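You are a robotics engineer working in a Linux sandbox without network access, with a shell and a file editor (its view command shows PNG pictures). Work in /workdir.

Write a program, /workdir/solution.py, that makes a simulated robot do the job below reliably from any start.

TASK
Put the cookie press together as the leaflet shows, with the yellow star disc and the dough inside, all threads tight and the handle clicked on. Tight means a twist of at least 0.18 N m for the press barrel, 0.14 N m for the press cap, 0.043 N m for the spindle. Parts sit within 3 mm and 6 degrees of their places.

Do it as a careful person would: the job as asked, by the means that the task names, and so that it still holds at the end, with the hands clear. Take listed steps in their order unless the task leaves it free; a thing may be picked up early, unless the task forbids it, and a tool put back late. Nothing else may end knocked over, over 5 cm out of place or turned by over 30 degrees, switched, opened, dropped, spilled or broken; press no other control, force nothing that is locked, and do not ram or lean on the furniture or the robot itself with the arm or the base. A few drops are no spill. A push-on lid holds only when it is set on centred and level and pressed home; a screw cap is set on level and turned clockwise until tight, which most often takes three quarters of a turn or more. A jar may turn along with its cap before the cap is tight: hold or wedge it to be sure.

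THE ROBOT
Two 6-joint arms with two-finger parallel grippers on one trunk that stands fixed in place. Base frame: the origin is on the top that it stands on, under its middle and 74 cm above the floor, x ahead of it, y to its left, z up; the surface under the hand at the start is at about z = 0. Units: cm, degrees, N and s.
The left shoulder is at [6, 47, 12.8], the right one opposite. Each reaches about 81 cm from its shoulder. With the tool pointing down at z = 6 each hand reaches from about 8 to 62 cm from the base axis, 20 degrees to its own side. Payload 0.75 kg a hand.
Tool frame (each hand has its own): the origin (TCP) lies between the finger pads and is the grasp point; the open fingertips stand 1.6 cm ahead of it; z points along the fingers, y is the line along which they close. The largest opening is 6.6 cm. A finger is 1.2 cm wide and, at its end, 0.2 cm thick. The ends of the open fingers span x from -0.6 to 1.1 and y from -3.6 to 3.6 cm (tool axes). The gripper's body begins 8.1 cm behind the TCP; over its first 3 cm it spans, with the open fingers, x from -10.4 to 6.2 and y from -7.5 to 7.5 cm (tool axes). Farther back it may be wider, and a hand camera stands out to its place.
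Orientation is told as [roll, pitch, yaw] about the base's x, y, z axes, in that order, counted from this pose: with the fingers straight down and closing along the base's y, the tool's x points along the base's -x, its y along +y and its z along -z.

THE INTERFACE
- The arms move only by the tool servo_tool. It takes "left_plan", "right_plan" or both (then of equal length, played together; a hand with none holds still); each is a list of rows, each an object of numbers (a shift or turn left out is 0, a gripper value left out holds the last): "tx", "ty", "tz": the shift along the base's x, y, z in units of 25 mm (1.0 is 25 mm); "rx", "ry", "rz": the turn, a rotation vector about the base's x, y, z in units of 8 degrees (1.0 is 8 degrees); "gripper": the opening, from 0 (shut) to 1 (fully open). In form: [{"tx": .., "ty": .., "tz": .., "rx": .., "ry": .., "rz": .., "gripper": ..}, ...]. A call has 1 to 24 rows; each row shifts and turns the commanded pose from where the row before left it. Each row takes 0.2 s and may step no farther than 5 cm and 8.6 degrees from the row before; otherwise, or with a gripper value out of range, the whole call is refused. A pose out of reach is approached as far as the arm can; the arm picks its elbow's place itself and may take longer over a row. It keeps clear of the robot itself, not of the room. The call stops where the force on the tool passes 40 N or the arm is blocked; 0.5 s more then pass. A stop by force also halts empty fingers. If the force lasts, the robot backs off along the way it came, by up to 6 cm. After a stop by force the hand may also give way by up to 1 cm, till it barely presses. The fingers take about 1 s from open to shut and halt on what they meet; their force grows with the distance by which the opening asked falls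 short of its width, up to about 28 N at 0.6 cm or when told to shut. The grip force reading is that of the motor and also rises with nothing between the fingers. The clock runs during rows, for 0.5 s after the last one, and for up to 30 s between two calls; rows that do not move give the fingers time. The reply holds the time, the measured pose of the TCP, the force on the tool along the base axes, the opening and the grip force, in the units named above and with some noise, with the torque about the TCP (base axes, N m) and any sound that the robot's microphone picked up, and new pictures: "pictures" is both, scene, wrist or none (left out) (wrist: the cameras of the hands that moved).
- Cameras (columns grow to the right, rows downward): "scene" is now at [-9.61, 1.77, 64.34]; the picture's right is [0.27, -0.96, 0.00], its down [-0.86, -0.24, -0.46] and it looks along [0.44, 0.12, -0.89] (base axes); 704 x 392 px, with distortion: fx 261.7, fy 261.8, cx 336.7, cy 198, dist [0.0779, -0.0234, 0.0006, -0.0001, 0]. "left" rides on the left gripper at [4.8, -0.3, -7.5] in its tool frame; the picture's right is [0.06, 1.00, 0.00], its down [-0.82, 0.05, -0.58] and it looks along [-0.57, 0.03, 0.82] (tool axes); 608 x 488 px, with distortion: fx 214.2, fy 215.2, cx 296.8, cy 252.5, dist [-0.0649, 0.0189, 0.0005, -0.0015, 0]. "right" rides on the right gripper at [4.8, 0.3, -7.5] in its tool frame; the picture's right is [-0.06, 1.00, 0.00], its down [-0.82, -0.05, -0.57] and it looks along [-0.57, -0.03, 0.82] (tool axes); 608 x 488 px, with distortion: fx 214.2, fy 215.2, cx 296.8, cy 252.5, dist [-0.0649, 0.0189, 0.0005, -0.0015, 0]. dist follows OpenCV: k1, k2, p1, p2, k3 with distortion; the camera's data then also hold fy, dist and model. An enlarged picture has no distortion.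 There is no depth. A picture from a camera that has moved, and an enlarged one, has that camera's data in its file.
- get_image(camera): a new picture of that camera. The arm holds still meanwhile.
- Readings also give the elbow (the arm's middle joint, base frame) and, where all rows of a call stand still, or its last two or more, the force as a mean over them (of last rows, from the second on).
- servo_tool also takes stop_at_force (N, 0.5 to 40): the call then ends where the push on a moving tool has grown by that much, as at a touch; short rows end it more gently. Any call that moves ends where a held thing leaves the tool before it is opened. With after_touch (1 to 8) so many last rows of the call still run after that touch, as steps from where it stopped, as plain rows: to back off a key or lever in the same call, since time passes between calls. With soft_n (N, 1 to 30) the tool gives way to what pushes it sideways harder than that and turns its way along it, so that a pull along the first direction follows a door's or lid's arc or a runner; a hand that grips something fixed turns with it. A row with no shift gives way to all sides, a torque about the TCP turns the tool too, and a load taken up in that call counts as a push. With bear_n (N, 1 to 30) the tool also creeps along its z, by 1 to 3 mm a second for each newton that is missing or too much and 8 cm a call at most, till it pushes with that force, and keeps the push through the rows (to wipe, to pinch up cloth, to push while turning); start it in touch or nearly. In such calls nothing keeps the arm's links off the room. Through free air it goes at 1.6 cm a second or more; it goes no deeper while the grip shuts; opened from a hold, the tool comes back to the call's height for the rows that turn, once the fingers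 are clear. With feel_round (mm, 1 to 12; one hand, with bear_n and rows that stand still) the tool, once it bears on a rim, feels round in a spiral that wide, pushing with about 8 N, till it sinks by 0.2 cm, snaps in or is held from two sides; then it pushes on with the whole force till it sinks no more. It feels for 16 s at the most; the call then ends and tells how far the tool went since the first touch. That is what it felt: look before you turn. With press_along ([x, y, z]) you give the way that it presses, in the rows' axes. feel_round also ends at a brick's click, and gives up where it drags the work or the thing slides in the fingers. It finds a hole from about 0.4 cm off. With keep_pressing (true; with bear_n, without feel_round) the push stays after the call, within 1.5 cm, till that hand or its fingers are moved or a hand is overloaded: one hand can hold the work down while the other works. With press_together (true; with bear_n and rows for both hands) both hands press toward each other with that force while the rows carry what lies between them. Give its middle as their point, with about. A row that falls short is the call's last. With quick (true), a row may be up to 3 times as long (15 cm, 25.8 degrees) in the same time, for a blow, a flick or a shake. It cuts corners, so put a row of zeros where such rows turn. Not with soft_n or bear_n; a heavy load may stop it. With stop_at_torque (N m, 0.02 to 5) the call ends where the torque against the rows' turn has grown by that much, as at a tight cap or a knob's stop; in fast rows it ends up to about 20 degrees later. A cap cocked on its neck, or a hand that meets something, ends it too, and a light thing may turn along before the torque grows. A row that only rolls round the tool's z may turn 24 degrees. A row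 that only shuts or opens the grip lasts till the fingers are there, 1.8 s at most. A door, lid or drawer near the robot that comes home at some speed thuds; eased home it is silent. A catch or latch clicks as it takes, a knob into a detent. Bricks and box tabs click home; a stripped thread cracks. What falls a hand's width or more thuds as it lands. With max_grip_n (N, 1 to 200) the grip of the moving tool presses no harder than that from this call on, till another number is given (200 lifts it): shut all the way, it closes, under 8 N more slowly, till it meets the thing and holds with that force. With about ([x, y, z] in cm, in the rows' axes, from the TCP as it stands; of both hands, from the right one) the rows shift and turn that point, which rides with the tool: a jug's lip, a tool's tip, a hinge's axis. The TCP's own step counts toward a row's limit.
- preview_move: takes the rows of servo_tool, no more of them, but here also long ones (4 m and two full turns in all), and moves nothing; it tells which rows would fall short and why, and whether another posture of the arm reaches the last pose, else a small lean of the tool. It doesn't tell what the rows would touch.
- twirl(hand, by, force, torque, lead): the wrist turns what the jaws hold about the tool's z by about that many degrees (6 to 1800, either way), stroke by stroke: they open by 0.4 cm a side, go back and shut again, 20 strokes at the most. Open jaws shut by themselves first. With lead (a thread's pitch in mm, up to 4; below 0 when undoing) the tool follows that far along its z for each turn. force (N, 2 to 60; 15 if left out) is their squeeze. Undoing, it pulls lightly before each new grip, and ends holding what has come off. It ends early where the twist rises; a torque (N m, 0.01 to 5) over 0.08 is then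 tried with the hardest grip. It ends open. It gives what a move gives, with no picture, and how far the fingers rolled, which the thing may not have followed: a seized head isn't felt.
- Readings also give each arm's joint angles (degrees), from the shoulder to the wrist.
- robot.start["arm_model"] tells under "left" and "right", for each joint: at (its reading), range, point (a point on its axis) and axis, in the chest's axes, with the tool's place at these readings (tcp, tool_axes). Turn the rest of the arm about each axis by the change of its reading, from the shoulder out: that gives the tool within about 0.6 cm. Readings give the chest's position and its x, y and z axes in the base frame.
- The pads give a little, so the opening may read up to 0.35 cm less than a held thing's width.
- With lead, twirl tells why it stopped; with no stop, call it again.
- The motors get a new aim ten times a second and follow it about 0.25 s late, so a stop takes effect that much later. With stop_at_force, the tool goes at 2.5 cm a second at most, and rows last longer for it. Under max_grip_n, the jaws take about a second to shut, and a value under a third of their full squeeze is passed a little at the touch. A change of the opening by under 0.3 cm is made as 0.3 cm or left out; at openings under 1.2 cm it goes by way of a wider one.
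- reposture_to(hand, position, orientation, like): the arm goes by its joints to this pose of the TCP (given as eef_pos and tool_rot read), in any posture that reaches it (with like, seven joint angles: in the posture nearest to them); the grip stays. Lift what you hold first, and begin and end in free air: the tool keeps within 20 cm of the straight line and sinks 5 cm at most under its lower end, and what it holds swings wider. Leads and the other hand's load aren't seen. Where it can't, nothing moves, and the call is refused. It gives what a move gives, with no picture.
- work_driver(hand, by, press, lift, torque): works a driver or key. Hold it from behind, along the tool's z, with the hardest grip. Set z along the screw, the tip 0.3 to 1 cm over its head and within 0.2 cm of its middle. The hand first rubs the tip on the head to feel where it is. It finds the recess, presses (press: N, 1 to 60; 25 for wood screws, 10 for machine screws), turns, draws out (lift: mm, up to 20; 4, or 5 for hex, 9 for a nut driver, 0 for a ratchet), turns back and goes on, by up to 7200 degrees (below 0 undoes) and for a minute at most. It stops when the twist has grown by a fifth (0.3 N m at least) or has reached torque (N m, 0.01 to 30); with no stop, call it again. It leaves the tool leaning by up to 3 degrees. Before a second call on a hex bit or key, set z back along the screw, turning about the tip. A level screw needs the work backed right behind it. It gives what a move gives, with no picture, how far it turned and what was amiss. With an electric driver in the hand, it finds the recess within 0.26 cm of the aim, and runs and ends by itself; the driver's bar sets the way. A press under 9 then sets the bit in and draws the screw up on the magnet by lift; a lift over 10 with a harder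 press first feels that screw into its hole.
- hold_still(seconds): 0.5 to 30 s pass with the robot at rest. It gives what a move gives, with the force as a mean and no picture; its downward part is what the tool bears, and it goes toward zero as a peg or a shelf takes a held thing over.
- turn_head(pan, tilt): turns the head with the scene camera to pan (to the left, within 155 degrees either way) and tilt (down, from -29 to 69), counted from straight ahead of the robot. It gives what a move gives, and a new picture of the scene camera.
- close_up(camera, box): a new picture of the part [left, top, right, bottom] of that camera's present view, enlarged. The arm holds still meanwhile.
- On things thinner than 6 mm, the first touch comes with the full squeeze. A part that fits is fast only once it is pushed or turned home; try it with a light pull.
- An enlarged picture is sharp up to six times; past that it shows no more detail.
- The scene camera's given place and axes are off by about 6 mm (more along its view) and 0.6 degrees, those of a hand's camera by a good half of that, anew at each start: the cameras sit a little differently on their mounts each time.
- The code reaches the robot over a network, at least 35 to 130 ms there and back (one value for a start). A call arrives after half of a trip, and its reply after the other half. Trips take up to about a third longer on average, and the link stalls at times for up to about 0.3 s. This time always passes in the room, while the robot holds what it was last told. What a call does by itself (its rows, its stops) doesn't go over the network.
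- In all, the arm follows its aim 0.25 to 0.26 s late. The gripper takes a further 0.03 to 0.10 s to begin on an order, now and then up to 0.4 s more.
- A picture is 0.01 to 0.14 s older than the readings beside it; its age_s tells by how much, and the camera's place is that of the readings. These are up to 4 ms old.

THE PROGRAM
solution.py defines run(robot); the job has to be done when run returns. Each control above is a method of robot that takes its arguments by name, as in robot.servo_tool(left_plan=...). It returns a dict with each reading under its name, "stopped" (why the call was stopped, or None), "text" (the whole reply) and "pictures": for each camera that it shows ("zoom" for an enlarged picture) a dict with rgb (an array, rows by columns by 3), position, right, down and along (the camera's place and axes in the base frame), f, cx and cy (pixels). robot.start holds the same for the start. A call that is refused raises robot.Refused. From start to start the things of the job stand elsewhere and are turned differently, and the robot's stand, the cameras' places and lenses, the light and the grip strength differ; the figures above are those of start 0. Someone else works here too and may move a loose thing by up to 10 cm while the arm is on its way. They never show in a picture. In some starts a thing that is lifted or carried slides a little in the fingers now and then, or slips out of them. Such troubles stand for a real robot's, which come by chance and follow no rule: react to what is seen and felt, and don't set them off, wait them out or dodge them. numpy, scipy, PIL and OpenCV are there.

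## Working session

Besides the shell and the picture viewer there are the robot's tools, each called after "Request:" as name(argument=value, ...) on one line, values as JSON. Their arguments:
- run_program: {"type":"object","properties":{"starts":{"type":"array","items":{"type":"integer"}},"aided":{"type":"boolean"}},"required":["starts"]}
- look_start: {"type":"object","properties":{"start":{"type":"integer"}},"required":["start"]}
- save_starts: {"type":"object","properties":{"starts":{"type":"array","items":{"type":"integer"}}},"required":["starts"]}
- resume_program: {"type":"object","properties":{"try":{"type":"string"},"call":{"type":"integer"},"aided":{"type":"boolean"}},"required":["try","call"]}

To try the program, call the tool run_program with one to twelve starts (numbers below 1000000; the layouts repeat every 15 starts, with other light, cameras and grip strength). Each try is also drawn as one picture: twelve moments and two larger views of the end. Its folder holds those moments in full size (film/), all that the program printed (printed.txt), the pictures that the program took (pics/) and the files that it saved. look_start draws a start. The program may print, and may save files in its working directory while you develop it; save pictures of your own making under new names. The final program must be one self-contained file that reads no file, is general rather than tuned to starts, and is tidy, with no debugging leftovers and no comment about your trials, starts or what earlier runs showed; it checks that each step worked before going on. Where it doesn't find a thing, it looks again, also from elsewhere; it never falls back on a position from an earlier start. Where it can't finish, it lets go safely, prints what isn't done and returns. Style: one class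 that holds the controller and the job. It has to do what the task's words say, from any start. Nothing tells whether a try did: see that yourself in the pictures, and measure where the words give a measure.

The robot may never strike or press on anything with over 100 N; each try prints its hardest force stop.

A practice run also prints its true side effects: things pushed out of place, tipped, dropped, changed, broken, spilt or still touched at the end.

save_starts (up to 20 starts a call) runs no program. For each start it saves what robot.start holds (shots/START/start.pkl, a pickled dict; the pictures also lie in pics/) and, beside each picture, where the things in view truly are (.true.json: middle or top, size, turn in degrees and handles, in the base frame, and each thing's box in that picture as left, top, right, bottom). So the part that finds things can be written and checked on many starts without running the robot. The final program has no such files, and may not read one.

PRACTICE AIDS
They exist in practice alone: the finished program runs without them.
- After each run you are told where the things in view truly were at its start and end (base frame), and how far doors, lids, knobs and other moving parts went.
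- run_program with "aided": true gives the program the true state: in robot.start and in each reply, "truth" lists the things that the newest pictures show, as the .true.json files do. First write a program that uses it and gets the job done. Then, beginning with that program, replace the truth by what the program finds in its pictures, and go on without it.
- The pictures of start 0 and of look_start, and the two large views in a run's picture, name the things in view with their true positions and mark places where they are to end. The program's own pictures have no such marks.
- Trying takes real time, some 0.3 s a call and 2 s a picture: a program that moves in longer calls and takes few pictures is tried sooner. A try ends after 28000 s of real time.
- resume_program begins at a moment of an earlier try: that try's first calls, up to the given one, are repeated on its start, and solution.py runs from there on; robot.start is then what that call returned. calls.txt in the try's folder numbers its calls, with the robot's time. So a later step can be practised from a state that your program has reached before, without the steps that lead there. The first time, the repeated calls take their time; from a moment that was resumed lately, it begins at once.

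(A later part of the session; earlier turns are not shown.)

```bash
cd /workdir && cat src/d_motion.py src/e_see.py
```

```text
# ---------------------------------------------------------------- the job

Setback = RuntimeError
OTHER = {"left": "right", "right": "left"}
SEARCH_ORDER = ("leaflet", "green disc", "blue disc", "disc", "saucer", "cap", "handle", "ring", "block", "spindle",
                "piston", "dough", "barrel")
LOOKOUTS = [(30, 24, -140), (16, 20, -50), (18, 6, 40), (5, 24, 140)]      # x, y toward the hand's side, wrist roll
WORK_HEIGHTS = {"left": 20.6, "right": 26.7}                                # of the TCP with the dough and the handle
SEATED = [0.05, 0.05, 0.12, 0.7, 0.7, 3]                                    # how closely a part sits in the press
ATTEMPTS = 8
CAMERAS = {"left": "left camera", "right": "right camera", "scene": "scene camera"}


def row(step):
    return dict(zip(("tx", "ty", "tz", "rx", "ry", "rz"), (step / [2.5, 2.5, 2.5, 8, 8, 8]).tolist()))


def steps_along(hand, path):
    poses = forward(hand, path)
    return step_between(poses[:-1], poses[1:])


class CookiePress:
    """Controller of both arms, the estimate of what lies where, and the steps of the leaflet."""

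    def __init__(self, robot):
        self.robot, self.last = robot, robot.start
        self.random = np.random.default_rng(0)
        self.arms = {hand: Record(command=self.reading(hand), sag=JOINT_SAG.copy(), adrift=True, offsets=np.zeros(6),
                                  seen_at=self.reading(hand)) for hand in HANDS}
        self.frames, self.site, self.pan, self.barrel_ends_known = {}, None, None, False
        self.parts, self.fitted, self.setbacks = dict(PARTS), [], 0
        self.turned, self.twists, self.clicked, self.fast = 0, [], False, False      # how far the present part has got
        self.slots = {name: slice(6 * k, 6 * k + 6) for k, name in enumerate([*HANDS, *CAMERAS.values(), *SHAPES])}
        self.covariance = np.zeros((6 * len(self.slots),) * 2)
        for hand in HANDS:
            self.doubt(hand, [1.0, 0.6, 0.9, 2.7, 1.7, 3.0])
            mount = inverse(self.tool(hand)) @ camera_pose(robot.start["pictures"][hand])
            self.put(CAMERAS[hand], mount, [0.3] * 3 + [0.35] * 3, hand)

    # ---- readings

    def call(self, control, **arguments):
        try:
            reply = getattr(self.robot, control)(**arguments)
        except self.robot.Refused as refusal:
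            raise Setback(f"{control} was refused: {refusal}") from None
        if "left_eef_pos" in reply:
            self.last = reply
        self.clicked |= any(line.startswith("heard") and ("snap" in line or "click" in line) for line in reply["text"].split("\n"))
        return reply

    def reading(self, hand):
        """The joints as the motors read them."""
        axes = Rotation.from_euler("xyz", self.last[hand + "_tool_rot"], degrees=True).as_matrix() @ DOWN
        return solve(hand, pose(self.last[hand + "_eef_pos"], axes))

    def joints(self, hand):
        return self.reading(hand) + self.arms[hand].offsets

    def tool(self, hand):
        return forward(hand, self.joints(hand))

    def width(self, hand):
        return self.last[hand + "_gripper_width"]

    def held(self, hand):
        return next((name for name in PARTS if name in self.frames and self.frames[name].parent == hand), None)

    def push(self, hand):
        return self.last[hand + "_contact_force"][2]

    def twist(self, hand):
        """The torque with which the hand turns clockwise: the mean of the reading and of what the wrist's lag tells."""
        lag = np.radians(self.arms[hand].command[5] - self.reading(hand)[5])
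        return (JOINT_STIFFNESS[5] * lag - self.tool(hand)[:3, 2] @ self.last[hand + "_wrist_torque"]) / 2

    # ---- moving a soft arm

    def servo(self, hand, rows, **options):
        arm = self.arms[hand]
        for first in range(0, len(rows), 24):
            reply = self.call("servo_tool", **{hand + "_plan": rows[first:first + 24]}, **options)
            if reply["stopped"] or "out of reach" in reply["text"]:
                arm.command, arm.adrift = self.reading(hand), True
                raise Setback(reply["stopped"] or f"the {hand} hand fell short")

    def anchor(self, hand):
        """Give the arm a fresh command where it stands, so that the command is known exactly."""
        arm = self.arms[hand]
        T = forward(hand, self.reading(hand) + arm.sag)
        place = T[:3, 3].round(2)
        angles = Rotation.from_matrix(T[:3, :3] @ DOWN).as_euler("xyz", degrees=True).round(1)
        self.call("reposture_to", hand=hand, position=place.tolist(), orientation=angles.tolist(),
                  like=list(self.last[hand + "_joint angles"]))
        arm.command = solve(hand, pose(place, Rotation.from_euler("xyz", angles, degrees=True).as_matrix() @ DOWN))
        arm.adrift = False

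    def drive(self, hand, commands, rest=0):
        """Send joint commands, one row each where the row limits allow."""
        arm = self.arms[hand]
        rows = []
        for step in steps_along(hand, np.vstack([arm.command, commands])):
            count = int(max(norm(step[:3]) / 4.8, norm(step[3:]) / 8.5)) + 1
            rows += [row(step / count)] * count
        arm.command = np.array(commands[-1])
        self.servo(hand, rows + [{}] * rest)

    def learn_sag(self, hand, before, way):
        """Update the middle of each joint's friction band after it was driven one way."""
        arm, now = self.arms[hand], self.reading(hand)
        followed = ((now - before) * way > 0.04) | (np.abs(now - before) > 1)
        sag = arm.command - now - way * JOINT_PLAY * np.where(followed, 0.4, 0.25)
        arm.sag = np.where(way != 0, sag, arm.sag)

    def follow(self, hand, path):
        """Lead the joints along a path, commanding ahead of each by its friction."""
        arm = self.arms[hand]
        before = q = self.reading(hand)
        lead, way, commands = arm.command - q, np.zeros(6), []
        for target in path - arm.offsets:
            moves = np.abs(target - q) > 0.1
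            way, q = np.where(moves, np.sign(target - q), way), np.where(moves, target, q)
            lead = np.where(way != 0, arm.sag + 0.4 * way * JOINT_PLAY, lead)
            commands.append(q + lead)
        self.drive(hand, commands, rest=1)
        self.learn_sag(hand, before, way)

    def line(self, hand, A, B, pace):
        """Joints along the straight line between two tool poses, pace cm to a row."""
        step = step_between(A, B)
        count = int(max(norm(step[:3]) / pace, norm(step[3:]) / 7)) + 1
        return solve(hand, moved(A, np.outer(np.arange(1, count + 1) / count, step)))

    def slide(self, hand, T, pace=1.5):
        path = self.line(hand, self.tool(hand), T, pace)
        if np.abs(np.diff(np.vstack([self.joints(hand), path]), axis=0)).max() > 40:
            raise Setback(f"no straight way for the {hand} hand")
        self.follow(hand, path)

    def miss(self, hand, T):
        """The step to T, and the Jacobian, both for the point that leads: the fingertips or the held thing's foot."""
        tool, name = self.tool(hand), self.held(hand)
        lead = lever(tool[:3, :3] @ (self.frames[name].pose[:3, 3] if name else Z))
        return lead @ step_between(tool, T), lead @ jacobian(hand, self.joints(hand))

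    def nudge(self, hand, T):
        """One small move toward T by those joints whose friction would spoil less than they gain; False if none."""
        arm, before = self.arms[hand], self.reading(hand)
        weights = np.array([1, 1, 0.5, 0.07, 0.07, 0.02])
        miss, J = self.miss(hand, T)
        miss, J = miss * weights, J * weights[:, None]
        free = np.array(list(product((False, True), repeat=6)))
        changes = np.linalg.pinv(J * free[:, None]) @ miss * free
        commands = np.where(free, before + changes + arm.sag + 0.4 * np.sign(changes) * JOINT_PLAY, arm.command)
        spoilt = free * norm(J.T) * (0.02 + 0.3 * np.abs(commands - changes - arm.command))
        best = np.argmin(norm(changes @ J.T - miss) ** 2 + norm(spoilt) ** 2)
        if best:
            self.drive(hand, [commands[best]])
            self.learn_sag(hand, before, np.sign(changes[best]))
        return best > 0

    def creep(self, hand, T, pace=0.5, within=0.05):
        """Go straight to T in short steps, each corrected by the readings; False if the hand comes down on something."""
        arm, start = self.arms[hand], self.tool(hand)
        step = step_between(start, T)
        count = int(norm(step[:3]) / pace) + 1
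        free = [(max(self.push(hand), 3), arm.sag)]        # push and sag for as long as the hand kept up
        for k in range(1, count + 6):
            if k >= count and norm(self.miss(hand, T)[0] * [1, 1, 0.4, 0.05, 0.05, 0]) < within:
                break
            aim = moved(start, step * min(k / count, 1))
            if not self.nudge(hand, aim) and k >= count:
                break
            if self.tool(hand)[2, 3] < aim[2, 3] + 0.12 or step[2] > -0.3:
                free.append((self.push(hand), arm.sag))
            elif self.push(hand) > max(np.median([push for push, _ in free]), 2) + 8:
                arm.sag = free[max(len(free) - 2, 0)][1]
                return False
        arm.sag = free[-1][1]
        return True

    def bear(self, hand, force):
        """Push straight down with this force from where the hand is, by the give of its joints."""
        arm = self.arms[hand]
        torques = np.degrees(jacobian(hand, self.joints(hand))[2]) / 100 * -force
        goal = np.r_[(self.reading(hand) + arm.sag + np.degrees(torques / JOINT_STIFFNESS))[:5], arm.command[5]]
        self.drive(hand, np.linspace(arm.command, goal, int(np.abs(goal - arm.command).max() / 0.7) + 2)[1:], rest=2)

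    def roll(self, hand, degrees, pitch=0.0):
        """Turn the wrist, clockwise if positive, and sink by pitch for each turn."""
        arm = self.arms[hand]
        change = np.linalg.solve(jacobian(hand, self.joints(hand)), np.r_[-pitch * degrees / 360 * Z, 0, 0, 0])
        change[5] += degrees
        self.drive(hand, np.linspace(arm.command, arm.command + change, int(abs(degrees) / 8.3) + 2)[1:])

    def set_fingers(self, hand, width, force=200):
        self.servo(hand, [{"gripper": min(width / FULL_OPENING, 1)}, {}], max_grip_n=force)

    # ---- keeping clear

    def clearance(self, hand, q, width, load=(), touched=()):
        """Least gap between the arm, at joints q (n, 6), and the room.

        load: what it holds, as (name, pose in the tool); touched: what the fingers and the load may touch."""
        middles, radii = arm_balls(hand, q, width)
        radii = radii + 0.7 * (radii > 2)
        for name, T in load:
            points = carry(forward(hand, q), carry(T, hull(name)))
            middles, radii = np.concatenate([middles, points], -2), np.append(radii, np.zeros(points.shape[-2]))
        gaps = {name: distance(name, carry(inverse(T), middles)) for name, T in (ROBOT_BODY | self.things(hand)).items()}
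        gaps["table"] = middles[..., 2]
        return np.min([(gap - radii)[..., (radii > 2) | (name not in touched)].min(-1) for name, gap in gaps.items()], 0)

    def load(self, hand):
        back = inverse(self.tool(hand))
        return [(name, back @ T) for name, T in self.things().items() if self.rides_on(name, hand)]

    def spread(self, hand, corners, pace):
        """Joint vectors along straight joint-space legs, close enough together for one row each."""
        path = [corners[0]]
        for a, b in zip(corners, corners[1:]):
            steps = steps_along(hand, np.linspace(a, b, 9))
            count = int(8 * max(norm(steps[:, :3]).max() / pace, norm(steps[:, 3:]).max() / 7.5) + 0.95)
            path += list(np.linspace(a, b, count + 1)[1:])

    def detours(self, hand, start, goal):
        """Lists of corners between two joint vectors, the low and direct ones first."""
        yield []
        ends = forward(hand, np.array([start, goal]))
        inward = unit((SHOULDER[hand] - ends[:, :3, 3]) * [1, 1, 0])
        for level in np.arange(ends[:, 2, 3].min(), 38, 2.5):
            rise = np.outer(np.maximum(level - ends[:, 2, 3], 0), Z)
            for pull in (0, 5, 12):
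                yield list(solve(hand, shifted(ends, rise + pull * inward)))
        for _ in range(300):
            shifts = self.random.normal(size=(2, 3)) * 7 + np.outer(self.random.uniform(0, 22, 2), Z)
            vias = solve(hand, shifted(ends, shifts))
            vias[:, 5] = self.random.permutation([start[5], goal[5], start[5], goal[5], *vias[:, 5]])[:2]
            yield list(vias)

    def allowed(self, hand, path, onward):
        """Whether the robot would follow a path that begins where the hand is without meeting itself."""
        arm = self.arms[hand]
        picks = np.unique(np.linspace(0, len(path) - 1, 24 - len(onward)).round().astype(int))
        commands = np.vstack([path[picks], *onward]) - arm.offsets + arm.sag
        rows = [row(step) for step in steps_along(hand, np.vstack([arm.command, commands]))]
        return "fall short" not in self.call("preview_move", **{hand + "_plan": rows})["text"]

    def route(self, hand, goal, margin=1.2, onward=()):
        """A path to the joints goal that keeps the hand and what it holds clear of everything, or None.

        onward: joints that the robot has to allow after it."""
        if self.arms[hand].adrift:
            self.anchor(hand)
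        start, width, load = self.joints(hand), self.width(hand), self.load(hand)
        ends = np.array([start, goal])
        end_gaps, refusals = self.clearance(hand, ends, width, load), 0
        for corners in self.detours(hand, start, goal):
            if corners and not in_range(np.array(corners)).all():
                continue
            path = self.spread(hand, [start, *corners, goal], 2 if load else 2.8)
            from_ends = np.abs(path - ends[:, None]).max(-1)
            wanted = np.minimum(margin + 0.4 * refusals, (end_gaps[:, None] - 0.15 + 0.05 * from_ends).min(0))
            if (self.clearance(hand, path, width, load) > wanted).all():
                if self.allowed(hand, path, onward):
                    return path
                refusals += 1
                if refusals == (2 if len(onward) else 5):
                    break
        return None

    def travel(self, hand, goal, margin=1.2):
        path = self.route(hand, goal, margin)
        if path is None:
            raise Setback(f"no free way for the {hand} hand")
        self.follow(hand, path)

    def parked(self, hand):
        return solve(hand, pose(SHOULDER[hand] * [1, 1, 0] + [15, 0, 29], DOWN))

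    def fold_away(self, hand):
        """Draw the hand in, higher than anything on the table, and swing it to its own side."""
        self.anchor(hand)
        start, goal = self.joints(hand), self.parked(hand)
        self.follow(hand, self.spread(hand, [start, np.r_[start[0], goal[1:5], start[5]], goal], 3))

    # ---- what lies where: a tree of frames, with one Kalman filter over them and the joints' offsets
< truncated lines 291-317 >
...", "piston") and self.rides_on(name, "ring"))]

    def middle(self, name):
        return carry(self.where(name), SHAPES[name].middle[None])[0]

    def rides_on(self, name, bearer):
        while name in self.frames and name != bearer:
            name = self.frames[name].parent
        return name == bearer

    def sway(self, name, point):
        """How a point that rides on a frame shifts and turns with each entry of the filter's state."""
        if name is None:
            return np.zeros((6, len(self.covariance)))
        parent = None if name in HANDS else self.frames[name].parent
        own = jacobian(name, self.joints(name)) if name in HANDS else np.kron(np.eye(2), self.where(parent)[:3, :3])
        J = self.sway(parent, point)
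        J[:, self.slots[name]] += lever(point - self.where(name)[:3, 3]) @ own
        return J

    def correct(self, J, information, pull):
        """Take in a measurement of J times the state's error."""
        gain = self.covariance @ J.T @ np.linalg.inv(information @ J @ self.covariance @ J.T + np.eye(len(J)))
        change = gain @ pull
        self.covariance -= gain @ information @ J @ self.covariance
        self.covariance = (self.covariance + self.covariance.T) / 2
        for hand, arm in self.arms.items():
            arm.offsets += change[self.slots[hand]]
        for name, frame in self.frames.items():
            frame.pose = moved(frame.pose, change[self.slots[name]])

    def between(self, name, other, point):
        """How a point on one frame shifts and turns against another frame, in that one's axes."""
        return np.kron(np.eye(2), self.where(other)[:3, :3].T) @ (self.sway(name, point) - self.sway(other, point))

    def attach(self, name, parent):
        """From now on a thing rides on another frame."""
        T, change = self.where(name), np.eye(len(self.covariance))
        change[self.slots[name]] = self.between(name, parent, T[:3, 3])
        self.covariance = change @ self.covariance @ change.T
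        self.frames[name] = Record(pose=inverse(self.where(parent)) @ T, parent=parent)

    def tie(self, name, other, height, shift, axis, spread):
        """Take in what contact tells: the shift that is due to the point at a height on a thing's axis, and where
        that axis points, both in another frame. spread: standard deviations, inf for what is left open."""
        T = self.where(name)
        information = np.diag(1 / np.square(spread))
        step = np.r_[shift, turn_of(swing(self.where(other)[:3, :3].T @ T[:3, 2], axis))]
        self.correct(self.between(name, other, T[:3, 3] + height * T[:3, 2]), information, information @ step)

    # ---- looking

    def look(self, camera):
        if camera in HANDS:
            arm = self.arms[camera]
            self.doubt(camera, 0.06 * np.sqrt(np.minimum(np.abs(self.reading(camera) - arm.seen_at) / 20, 1)))
            arm.seen_at = self.reading(camera)
        return view_of(camera, self.call("get_image", camera=camera)["pictures"][camera])

    def enlarge(self, view, points, tiles=1):
        """Add to a view sharper pictures, tiles by tiles of them, of the part that shows these points."""
        whole = view.pictures[0]
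        places = pixels(whole, carry(inverse(self.where(CAMERAS[view.camera])), points))
        low, high = np.maximum(places.min(0), 0), np.minimum(places.max(0), whole["rgb"].shape[1::-1])
        if (high - low).min() > 12:
            across, down = np.linspace(low, high, tiles + 1).astype(int).T.tolist()
            for (left, right), (top, bottom) in product(pairwise(across), pairwise(down)):
                reply = self.call("close_up", camera=view.camera, box=[left, top, right, bottom])
                add_detail(view, reply["pictures"]["zoom"])

    def blockers(self, frame, name, without=""):
        back = inverse(frame)
        return [("gripped dough" if other == "dough" and self.frames[other].parent in HANDS else other, back @ T)
                for other, T in self.things(without).items() if other != name]

    def match(self, view, name):
        """Fit a thing to a view, as far from its estimate as the filter allows; None if too little of it shows."""
        form = "gripped dough" if name == "dough" and self.frames[name].parent in HANDS else name
        looks, camera, middle = SHAPES[form], self.where(CAMERAS[view.camera]), self.middle(name)
        ahead = carry(inverse(camera), middle[None])[0]
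        if ahead[2] < 0.45 * norm(ahead):
            return None
        J = self.sway(name, middle) - self.sway(CAMERAS[view.camera], middle)
        wander = np.sqrt(np.linalg.eigvalsh(J[:3] @ self.covariance @ J[:3].T)[-1])
        size = looks.size * norm(ahead) / max(norm(ahead) - looks.size, 0.6 * norm(ahead))
        rough = cut(view, ahead, size + 3.5 * wander + 0.8, looks.scale)
        frame = camera @ rough.frame
        J = np.kron(np.eye(2), frame[:3, :3].T) @ J
        T, blockers, prior = inverse(frame) @ self.where(name), self.blockers(frame, name), J @ self.covariance @ J.T
        if scores(rough, form, T, blockers, square(0))[1][0] < 0.25:
            return None
        step = locate(rough, form, T, blockers, prior)
        fine = cut(view, ahead, size + norm(step[:2]) + 1, np.clip(1.3 * rough.sharpness, 1.2 * looks.scale, 2.6 * looks.scale))
        fine.image = blur(fine.image, 0.8)
        best = fit(fine, form, T, blockers, prior, step)
        starts = [step + np.r_[slip * T[:3, 2], 0, 0, 0] for slip in (-THREAD_PITCH, THREAD_PITCH) if looks.ridges]
        if best[3] < 0.8 and wander > 0.1:
            follows = prior[:, :2] @ np.linalg.inv(prior[:2, :2] + 1e-3 * np.eye(2))
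            starts += [np.zeros(6), *(step + circle(0.33, 0, 6)[:, :2] @ follows.T)]
        fits = [best] + [fit(fine, form, T, blockers, prior, start) for start in starts]
        step, information, pull, share = max(fits, key=lambda result: result[3])
        T = moved_about(T, step, rough.depth * Z)
        score, seen = scores(rough, form, T, blockers, square(0))
        across = np.hypot(0.015, 0.15 / rough.sharpness) * max(9 / looks.scale, 1) + 0.5 * max(0.65 - share, 0)
        floor = np.diag(np.square([across, across, 0.012 * rough.depth, 1, 1, 0.5]))
        soften = np.linalg.inv(np.eye(6) + information @ floor)
        information, pull = soften @ information, soften @ pull
        left = pull - information @ prior @ np.linalg.solve(information @ prior + np.eye(6), pull)
        sure = score[0] > 0.15 and share > 0.4 and score[0] + share > 0.85 and left @ prior @ left < 25
        return Record(J=J, information=information, pull=pull, score=score[0], share=share, seen=seen[0], sure=sure,
                      pose=frame @ T, patch=fine, T=T, blockers=blockers, surprise=left @ prior @ left)

    def confirm(self, view, name, slack=None):
        """Refine the estimate by a thing in a view: True if it is there, False if not, None if it is hidden.

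        slack: how far it may have shifted, should it not be just where it is thought to be."""
        seen, covariance = self.match(view, name), self.covariance.copy()
        if seen is None:
            return None
        if slack is not None and not (seen.sure and seen.share > 0.7):
            self.doubt(name, slack)
            wider = self.match(view, name)
            if wider and wider.sure and wider.share > seen.sure * (seen.share + 0.15):
                seen = wider
            else:
                self.covariance = covariance
        if seen.sure:
            self.correct(seen.J, seen.information, seen.pull)
            return True
        return False if seen.seen > 0.5 else None

    def slack(self, name):
        parent = self.frames[name].parent
        return [0.4, 0.05, 0.4, 1, 6, 2] if parent in HANDS else [0.5, 0.5, 0, 0, 0, 6] if parent is None else None

    def observe(self, camera, *close):
        """Refine the estimate by a new picture, enlarged on the close things; tells how each thing in it fared."""
        view = self.look(camera)
        for name in close:
            self.enlarge(view, carry(self.where(name), 1.3 * (hull(name) - SHAPES[name].middle) + SHAPES[name].middle))
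        ranges = {name: norm(self.middle(name) - self.where(CAMERAS[camera])[:3, 3]) for name in self.landmarks()
                  if name not in (*close, "leaflet", "barrel") and not ("ring" in close and self.rides_on(name, "ring"))}
        near = [name for name in sorted(ranges, key=ranges.get) if ranges[name] < 42]
        found = {}
        for name in near:
            if sum(map(bool, found.values())) < 4:
                found[name] = self.confirm(view, name)
        return found | {name: self.confirm(view, name, self.slack(name)) for name in close}

    def level(self, name, place):
        """The height of what a thing rests on at a place."""
        def over(bearer):
            return bearer in self.frames and distance(bearer, (inverse(self.where(bearer)) @ [*place[:2], 0.4, 1])[:3]) < 0

        if name in ("green disc", "blue disc") or name == "disc" and over("board") and norm((place - self.middle("board"))[:2]) < 2:
            return POST_TOP
        return SHAPES["board"].height if over("board") else SAUCER_WELL if over("saucer") and name != "saucer" else 0

    def sightings(self, view, name):
        """Poses on the table at which a thing seems to lie, the likeliest first."""
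        looks, camera, found = SHAPES[name], self.where(CAMERAS[view.camera]), []
        scale, half = looks.scale, 5.2 + 1.2 * looks.size
        shifts = square(4.3 * scale, int(scale / 4) + (scale < 4))
        for cell in TABLE_CELLS:
            ahead = carry(inverse(camera), cell[None])[0]
            if ahead[2] < 0.5 * norm(ahead):
                continue
            glance = cut(view, ahead, 7, 4)
            if cv2.erode(glance.free * 1.0 if looks.ridges else cues(glance, looks.colour)[1], np.ones((2, 2))).max() < 0.5:
                continue
            patch = cut(view, ahead, half, scale)
            frame = camera @ patch.frame
            blockers = self.blockers(frame, name, without=name)
            for rest in resting(name):
                T = shifted(rest, [*cell[:2], self.level(name, cell)])
                score, seen = scores(patch, name, inverse(frame) @ T, blockers, shifts)
                score *= seen > 0.3
                middle = carry(T, looks.middle[None])[0]
                spot = spots(patch, carry(inverse(frame), middle[None])[0]) + shifts[score.argmax()]
                ray = frame[:3, :3] @ np.r_[(spot - patch.centre) / scale, patch.depth]
                for level in (POST_TOP, SHAPES["board"].height, SAUCER_WELL, 0):
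                    place = frame[:3, 3] + ray * (middle[2] - T[2, 3] + rest[2, 3] + level - frame[2, 3]) / ray[2]
                    if self.level(name, place) >= level:
                        break
                found.append((score.max(), shifted(T, place - middle)))
        kept = []
        for score, T in sorted(found, key=lambda entry: -entry[0]):
            if score < 0.15 or len(kept) == 5:
                break
            same = any(norm(carry(T, looks.middle[None]) - carry(K, looks.middle[None])) < 1.5
                       and abs(tilt_of(K) - tilt_of(T)) < 5 for K in kept)
            if not same and not self.overlaps(name, T):
                kept.append(T)
        return kept

    def overlaps(self, name, T):
        """Whether a thing at T would lie inside another one, or behind the leaflet."""
        body, others = carry(T, flesh(name)), (ROBOT_BODY | self.things(without=name)).items()
        inside = [(distance(other, carry(inverse(P), body)) < -0.4).mean() for other, P in others]
        hidden = shaded(body, self.where(CAMERAS["scene"])[:3, 3], others)
        return max(inside) > 0.25 or hidden.mean() > 0.8

    def find(self, view, name):
        """Search the table for a thing and enter it; tells whether it was found."""
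        eye, centre, tries = self.where(CAMERAS[view.camera])[:3, 3], SHAPES[name].middle, []
        for T in self.sightings(view, name):
            uneven = name == "dough" and self.level(name, T[:3, 3]) > 0
            spread = [0.5, 0.5, 0.03 + 0.1 * uneven, 0.2 + 2 * uneven, 0.2 + 2 * uneven, 6]
            for _ in range(2):
                self.put(name, T, spread)
                seen = self.match(view, name)
                if seen:
                    axes, ray = turn(step_between(T, seen.pose)[5] * Z) @ T[:3, :3], carry(seen.pose, centre[None])[0] - eye
                    T = pose(eye + ray * (carry(T, centre[None])[0] - eye)[2] / ray[2] - axes @ centre, axes)
            tries.append((seen.score + 2 * seen.share if seen else 0, T, spread))
            if tries[-1][0] > 2.2:
                break
        worth, T, spread = max(tries, key=lambda entry: entry[0], default=(0, None, None))
        if worth < (1.75 if name != "leaflet" else 1.2):
            return False
        self.put(name, T, spread)
        self.barrel_ends_known &= name != "barrel"
        if seen := self.match(view, name):
            self.doubt(name, [4, 4, 0, 0, 0, 10])
            self.correct(seen.J, seen.information, seen.pull)
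        return bool(seen)

    def lodged(self, view, name, bearer, height):
        """Enter a thing as standing in another one; tells whether it is seen there."""
        axes = self.where(name)[:3, :3] if name in self.frames else np.eye(3)
        self.put(name, pose(height * Z, self.where(bearer)[:3, :3].T @ swing(axes[:, 2], Z) @ axes), SEATED, bearer)
        return bool(self.confirm(view, name, [0, 0, 0.4, 0, 0, 10]))

    def seek(self, view, name):
        """Look for a thing wherever it may be; where it is not found, what was known of it is kept."""
        frames, covariance = dict(self.frames), self.covariance.copy()
        if (name == "spindle" and "block" in frames and self.lodged(view, name, "block", BLOCK_WELL) or self.find(view, name)
                or name == self.due() and name in frames and self.lodged(view, name, "ring", PARTS[name].seat)):
            return True
        self.frames, self.covariance = frames, covariance
        return False

    def search(self, camera, wanted):
        """Look over the table with one camera; returns those of the wanted things that it does not find."""
        view, missing = self.look(camera), []
        self.enlarge(view, TABLE_CORNERS, 2)
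        there = [name for name in self.landmarks() if self.confirm(view, name, self.slack(name))]
        for name in wanted:
            if name not in there and not self.seek(view, name):
                missing.append(name)
            if "board" not in self.frames and {"green disc", "blue disc"} <= self.frames.keys():
                green, blue = self.middle("green disc") * [1, 1, 0], self.middle("blue disc") * [1, 1, 0]
                self.put("board", pose((green + blue) / 2, swing(X, green - blue)), np.zeros(6))
        return missing
```

```bash
cd /workdir && sed -n 1,32p src/e_see.py; cat src/f_job.py | head -300
```

```text
    # ---- what lies where: a tree of frames, with one Kalman filter over them and the joints' offsets

    def put(self, name, T, spread, parent=None):
        """Enter a frame afresh, with its pose in its parent and the standard deviations of that."""
        slot = self.slots[name]
        self.frames[name] = Record(pose=T, parent=parent)
        self.covariance[slot], self.covariance[:, slot] = 0, 0
        self.doubt(name, spread)

    def doubt(self, name, spread):
        """Add to a frame's uncertainty; what a hand holds turns about the TCP."""
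        held = name in SHAPES and self.frames[name].parent in HANDS
        arm = lever(self.frames[name].pose[:3, 3]) if held else np.eye(6)
        self.covariance[self.slots[name], self.slots[name]] += arm * np.square(spread) @ arm.T

    def where(self, name):
        if name is None or name in HANDS:
            return self.tool(name) if name else np.eye(4)
        return self.where(self.frames[name].parent) @ self.frames[name].pose

    def things(self, without=""):
        """The poses of all known things, but for a frame and what rides on it."""
        return {name: self.where(name) for name in self.frames if name in SHAPES and not self.rides_on(name, without)}

    def landmarks(self):
        """The known things that can be told in a picture and do not lie inside the press."""
        return [name for name in SHAPES if name in self.frames and SHAPES[name].colour
                and not (name in ("disc", "dough", "piston") and self.rides_on(name, "ring"))]

    def middle(self, name):
        return carry(self.where(name), SHAPES[name].middle[None])[0]


    # ---- taking stock

    def face(self, pan):
        picture = self.call("turn_head", pan=pan, tilt=69)["pictures"]["scene"]
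        self.put(CAMERAS["scene"], camera_pose(picture), [0.6, 0.6, 0.8, 0.6, 0.6, 0.6])
        self.pan = pan

    def survey(self):
        """Find all that is still loose, and the things to keep clear of; look from elsewhere for what is missing."""
        missing = [name for name in SEARCH_ORDER if not self.rides_on(name, "ring") or name == "ring"]
        for pan in (0, 35, -35):
            if pan != self.pan:
                self.face(pan)
            missing = self.search("scene", missing)
            if not missing:
                return
        for hand, spot in product(HANDS, LOOKOUTS):
            if any(name in PARTS for name in missing) and self.hover(hand, *spot):
                missing = self.search(hand, missing)
                self.park(hand)
        if any(name in PARTS for name in missing):
            raise Setback("cannot find the " + " or the ".join(missing))

    def hover(self, hand, x, y, roll):
        """Bring the hand above a place on its own side, well clear of everything; tells whether it could."""
        side = np.sign(SHOULDER[hand][1])
        for height in range(20, 33, 3):
            goal = np.r_[solve(hand, pose((x, side * y, height), DOWN))[:5], side * roll]
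            if in_range(goal) and self.clearance(hand, goal[None], FULL_OPENING)[0] > 3:
                path = self.route(hand, goal, 3)
                if path is not None:
                    self.follow(hand, path)
                    return True
        return False

    def calibrate(self, hand):
        """Learn the joints' offsets and the camera's place from views of the table at several wrist rolls."""
        for spot in LOOKOUTS:
            if self.hover(hand, *spot):
                view = self.look(hand)
                self.enlarge(view, TABLE_CORNERS, 2)
                names = [name for name in SEARCH_ORDER[1:] if name in self.frames and name != "barrel"]
                for name in sorted(names, key=lambda name: norm(self.middle(name) - self.tool(hand)[:3, 3])):
                    self.confirm(view, name)
        self.park(hand)

    def see(self, hand, name):
        if self.observe(hand, *["ring"] * (self.frames[name].parent == "ring"), name)[name] is False:
            raise Setback(f"the {name} is not where it was")

    # ---- taking and setting down

    def park(self, hand):
        if np.abs(self.joints(hand) - self.parked(hand))[:5].max() > 8:
            self.travel(hand, np.r_[self.parked(hand)[:5], self.joints(hand)[5]], 2)

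    def rise(self, hand, height):
        if self.arms[hand].adrift:
            self.anchor(hand)
        self.slide(hand, shifted(self.tool(hand), height * Z), 0.6 if self.held(hand) else 1.2)

    def approach(self, hand, tools, costs, height, touched):
        """Bring the hand height above the best of these tool poses that it can come down to; returns that one or None."""
        stages = solve(hand, shifted(tools, np.outer([height, height / 2, 0], Z)[:, None]))
        gaps = self.clearance(hand, stages, self.width(hand), self.load(hand), touched).min(0)
        fit = in_range(stages).all(0) & (np.abs(stages[0] - stages[2]).max(-1) < 40) & (gaps > 0.2)
        costs = costs + 2 * np.maximum(2.5 - gaps, 0) + np.abs(stages[0] - self.joints(hand))[:, 5] / 400
        costs += np.maximum(np.abs(stages[2, :, 3]) - 45, 0) / 30
        costs += self.setbacks * self.random.uniform(0, 2, len(costs))
        leeway = np.vstack([circle(0.9, height / 2, 5), circle(-0.9, 0, 5)])
        for k in [k for k in np.argsort(costs) if fit[k]][:60]:
            path = self.route(hand, stages[0, k], onward=solve(hand, shifted(tools[k], leeway)))
            if path is not None:
                self.follow(hand, path)
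                return tools[k]
        return None

    def grasps(self, name):
        """Tool poses for taking a thing, and their costs. What does not stand upright is taken at a slant by its
        middle, so that a quarter turn of the hand stands it up, or lays it down if it is on its head."""
        T, found = self.where(name), []
        grip = 1.6 if name == "disc" and T[2, 3] < POST_TOP - 0.4 else self.parts[name].grip
        if tilt_of(T) < 20:
            leans = [0 * Y, 15 * Y, -15 * Y, 30 * Y, -30 * Y] + [10 * X, -10 * X] * (name == "handle")
            for yaw, lean in product((-10, 0, 10, 170, 180, 190) if name == "handle" else range(0, 360, 10), leans):
                pivot = pose((grip - 1 + norm(lean) / 75) * Z, turn(yaw * Z) @ turn(lean) @ DOWN)
                askew = name == "handle" and yaw % 180 != 0
                found.append((T @ pivot @ pose(-Z), 6 * lean.any() + norm(lean) / 10 + askew))
        elif tilt_of(T) > 160:
            for yaw, lean in product(range(0, 360, 10), (45, -45)):
                found.append((pose(self.middle(name), turn(yaw * Z) @ turn(lean * Y) @ DOWN), 0))
        else:
            middle = carry(T, (grip - 0.8) * Z[None])[0] if name == "spindle" else self.middle(name)
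            for end, lean, flip in product((1, -1) if name == "dough" else (1,), (45, 37, 53, 30, 60), (0, 180)):
                heading = np.degrees(np.arctan2(end * T[1, 2], end * T[0, 2]))
                axes = turn(heading * Z) @ turn(lean * Y) @ turn((180 - flip) * Z) @ DOWN
                found.append((pose([*middle[:2], max(middle[2] + 0.2, 2.4)], axes), abs(lean - 45) / 10 + flip / 90))
        return map(np.array, zip(*found))

    def top_of(self, name):
        return max(carry(self.where(other), hull(other))[:, 2].max() for other in (name, *self.riders(name)))

    def reach(self, name):
        """Take hold of a thing with the nearest hand that can; returns that hand."""
        for hand in sorted(HANDS, key=lambda hand: norm(SHOULDER[hand] - self.middle(name))):
            self.park(OTHER[hand])
            if name == "barrel" and not self.barrel_ends_known and tilt_of(self.where(name)) > 20:
                self.tell_ends(hand)
            tools, costs = self.grasps(name)
            clear = self.top_of(name) + FINGER_TIP + 0.6 - tools[0, 2, 3]
            self.set_fingers(hand, self.parts[name].opening)
            grasp = self.approach(hand, tools, costs, clear + 2.5, ("table", *self.riders(name), name))
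            if grasp is not None:
                break
        else:
            raise Setback(f"no hand can get at the {name}")
        on_part = inverse(self.where(name)) @ grasp
        self.see(hand, name)
        self.slide(hand, shifted(self.where(name) @ on_part, clear * Z))
        self.see(hand, name)
        self.creep(hand, shifted(self.where(name) @ on_part, clear * Z), within=0.1)
        if not self.creep(hand, self.where(name) @ on_part) and self.tool(hand)[2, 3] > grasp[2, 3] + 0.4:
            raise Setback(f"the fingers came down on something at the {name}")
        self.see(hand, name)
        self.creep(hand, self.where(name) @ on_part)
        self.grip(hand, name)
        return hand

    def take(self, name):
        hand = self.reach(name)
        self.rise(hand, 4 if name == "spindle" else 1.6)
        self.check_hold(hand)
        return hand

    def riders(self, name):
        return [other for other in self.things() if other != name and self.rides_on(other, name)]

    def grip(self, hand, name):
        """Close the fingers on a thing, which centres it between them."""
        part = self.parts[name]
        self.set_fingers(hand, part.width - 0.9, part.force)
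        for _ in range(4):
            if self.width(hand) > part.width + 0.25:
                self.servo(hand, [{}] * 4)
        if abs(self.width(hand) - part.width) > 0.5:
            self.set_fingers(hand, part.opening)
            raise Setback(f"the fingers did not close on the {name}")
        self.attach(name, hand)
        if name == "dough" and self.frames[name].pose[2, 2] > 0:
            self.turn_over(name)
        T = self.frames[name].pose
        if name == "dough":
            T[:3, :3] = T[:3, :3] @ turn(np.degrees(np.arctan2(-T[1, 0], T[1, 1])) * Z)
        height = -T[:3, 3] @ T[:3, 2]
        self.doubt(name, [0.05, 1, 0.05, 10, 0.7, 10 * (abs(T[2, 2]) < 0.98)])
        self.tie(name, hand, height, -(T[:3, 3] + height * T[:3, 2]) * Y, T[:3, 2] * [1, 0, 1],
                 [np.inf, 0.04, np.inf, 0.7, np.inf, 0.7 if abs(T[2, 2]) < 0.98 else np.inf])

    def turn_over(self, name):
        """Swap the two ends of a thing that looks alike at both."""
        frame = self.frames[name]
        before, frame.pose = frame.pose, frame.pose @ pose(SHAPES[name].height * Z, turn(180 * X))
        change = np.eye(len(self.covariance))
        change[self.slots[name], self.slots[name]] = lever(frame.pose[:3, 3] - before[:3, 3])
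        self.covariance = change @ self.covariance @ change.T

    def check_hold(self, hand, *also):
        """Make sure that the hand still has its thing, and see how it lies in the fingers."""
        name = self.held(hand)
        if abs(self.width(hand) - self.parts[name].width) > 0.55:
            raise Setback(f"the {name} has left the fingers")
        self.doubt(name, [0.03, 0.005, 0.03, 0.1, 0.4, 0.1])
        return self.observe(hand, *also, name)

    def placings(self, hand, place, lying=False):
        """Tool poses, all round, that stand the held thing on a place, or lay it there."""
        name = self.held(hand)
        T = self.frames[name].pose
        up = unit(-Z + T[:3, 2] * T[2, 2]) if lying else T[:3, 2]
        foot = carry(T, SHAPES[name].middle[None])[0] - up * SHAPES[name].solids[0].outer if lying else T[:3, 3]
        axes = about(Z, np.arange(0, 360, 10)) @ DOWN @ swing(up, -Z)
        return pose(place - axes @ foot, axes)

    def free_spots(self, hand, name):
        """Places with room round them, away from the site and well within the hand's reach, the best first."""
        spots = np.array(list(product(range(4, 42, 2), range(-40, 41, 2), [0.0])))
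        reach = norm((spots - SHOULDER[hand])[:, :2])
        room = self.room(spots, self.things(without=hand))
        if self.site is not None:
            room = np.minimum(room, norm(spots - self.site) - 7)
        costs = 3 * np.maximum(8 - room, 0) + norm(spots - self.middle(name)) / 8 + np.maximum(np.abs(reach - 34) - 10, 0)
        return [spots[k] for k in np.argsort(costs) if room[k] > SHAPES[name].solids[0].outer + 1.5]

    def room(self, spots, names):
        """How far spots on the table are from the named things and the robot."""
        probes = spots[:, None] + np.outer([0.3, 2.4], Z)
        others = ROBOT_BODY | {name: self.where(name) for name in names}
        return np.min([distance(name, carry(inverse(T), probes)).min(1) for name, T in others.items()], 0)

    def set_down(self, hand, places=None):
        """Stand the held thing on the first of these places, or of the free ones, that the hand can serve."""
        name = self.held(hand)
        lying = self.frames[name].pose[2, 2] > 0
        in_block = name == "spindle"
        places = [self.where("block")[:3, 3] + BLOCK_WELL * Z] if in_block else places or self.free_spots(hand, name)
        height, touched = 4 if in_block else 1.6, ("table", "block") if in_block else ("table",)
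        for place in places[:36:3]:
            tools = self.placings(hand, place, lying)
            chosen = self.approach(hand, tools, np.zeros(len(tools)), height, touched)
            if chosen is not None:
                break
        else:
            raise Setback(f"no place for the {name}")
        self.check_hold(hand)
        tools = self.placings(hand, self.where("block")[:3, 3] + BLOCK_WELL * Z if in_block else place, lying)
        chosen = tools[norm(step_between(tools, chosen)).argmin()]
        self.creep(hand, shifted(chosen, (height - 0.8) * Z), within=0.1)
        self.creep(hand, shifted(chosen, -0.1 * Z), 0.25)
        self.bear(hand, 0)
        self.attach(name, None)
        T, level = self.where(name), place[2] + lying * SHAPES[name].solids[0].outer
        self.doubt(name, [0.15, 0.15, 3, 30, 30, 2])
        self.tie(name, None, 0, (level - T[2, 3]) * Z, T[:3, 2] * [1, 1, 0] if lying else Z, [np.inf, np.inf, 0.03, 0.2, 0.2, np.inf])
        self.set_fingers(hand, self.parts[name].opening)
        self.withdraw(hand, name)

    def withdraw(self, hand, name):
        """Lift the open fingers clear of a thing."""
        self.creep(hand, shifted(self.tool(hand), 0.8 * Z), within=0.2)
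        self.rise(hand, max(self.top_of(name) + FINGER_TIP + 1.6 - self.tool(hand)[2, 3], 0.5))

    def tell_ends(self, hand):
        """Find out which end of the lying barrel is the upper one: there the tube stands out beyond its thread."""
        T = self.where("barrel")
        heading = np.degrees(np.arctan2(T[1, 2], T[0, 2]))
        votes = []
        self.set_fingers(hand, 0, 5)
        for side, height in product((90, -90), (8.5, 11)):
            axes = turn((heading + side) * Z) @ DOWN
            tool = pose(self.middle("barrel") * [1, 1, 0] + height * Z - 1.5 * axes[:, 0], axes)
            if self.approach(hand, tool[None], np.zeros(1), 0, ()) is not None:
                self.see(hand, "barrel")
                view, T = self.look(hand), self.where("barrel")
                for z in (0.5, 10):
                    self.enlarge(view, carry(T, np.vstack([circle(2.9, z - 1.2, 12), circle(2.9, z + 1.2, 12)])))
                votes.append(self.end_vote(view))
        self.barrel_ends_known = True
        if sum(votes) < 0:
            self.turn_over("barrel")

    # ---- the leaflet's steps

    def choose_site(self):
        """A place for the press that both hands reach at full height, with the fewest parts in the way."""
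        spots = np.vstack([self.where("ring")[:3, 3] * [1, 1, 0], *product(range(12, 25), np.arange(-6, 2, 0.5), [0])])
        bend = np.min([solve(hand, pose(spots + height * Z, DOWN))[:, 2] for hand, height in WORK_HEIGHTS.items()], 0)
        fixed = self.room(spots, [name for name in self.things() if name not in PARTS or name == "spindle"])
        costs = 20 * np.maximum(JOINT_LOW[2] + 4 - bend, 0) - np.minimum(bend, 48) / 10 + 10 * np.maximum(6 - fixed, 0)
        costs += sum(self.crowds(name, spots) for name in PARTS) * (4 if "barrel" in self.fitted else 1)
        costs[0] -= 1 + bool(self.fitted)
        return spots[costs.argmin()]

    def crowds(self, name, spots):
        """Whether a loose part would be in the way of a press at each spot, or hard to take beside it."""
        if name == "spindle" or self.rides_on(name, "ring"):
            return np.zeros(len(spots), bool)
        gap = distance(name, carry(inverse(self.where(name)), spots + Z))
        return gap < (6 if name in ("disc", "barrel") else 8.5)

    def prepare(self):
        """Have the press at a site that suits both hands, with room round it."""
        self.site = self.choose_site()
        for name in PARTS:
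            if self.crowds(name, self.site[None])[0] and "barrel" not in self.fitted:
                self.set_down(self.take(name))
        if norm((self.where("ring")[:3, 3] - self.site)[:2]) > 0.5:
            self.set_down(self.take("ring"), [self.site])

    def fetch(self, name):
        """Have a part upright and straight in a hand; returns the hand."""
        for _ in range(4):
            hand = self.take(name)
            T = self.frames[name].pose
            if T[2, 2] < -0.9975:
                return hand
            self.set_down(hand)
        raise Setback(f"cannot get a straight hold of the {name}")

    def aim(self, hand, height):
        """The tool pose nearest to the present one that holds the part upright over the press, at a height."""
        T, tool = self.where(self.held(hand)), self.tool(hand)
        return pose(self.where("ring")[:3, 3] + height * Z, swing(T[:3, 2], Z)) @ shifted(tool, -T[:3, 3])

    def insert(self, hand, name):
        """Bring the held part over the press, line it up by eye, and lower it; lift and aim anew if it meets the rim."""
        part = PARTS[name]
        tools = self.placings(hand, self.where("ring")[:3, 3] + (part.rim + 0.2) * Z)
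        costs = np.abs(solve(hand, tools)[:, 5] + 150) / 60 * bool(part.turns)
        if self.approach(hand, tools, costs, 1.3, ("ring", *self.riders("ring"))) is None:
```

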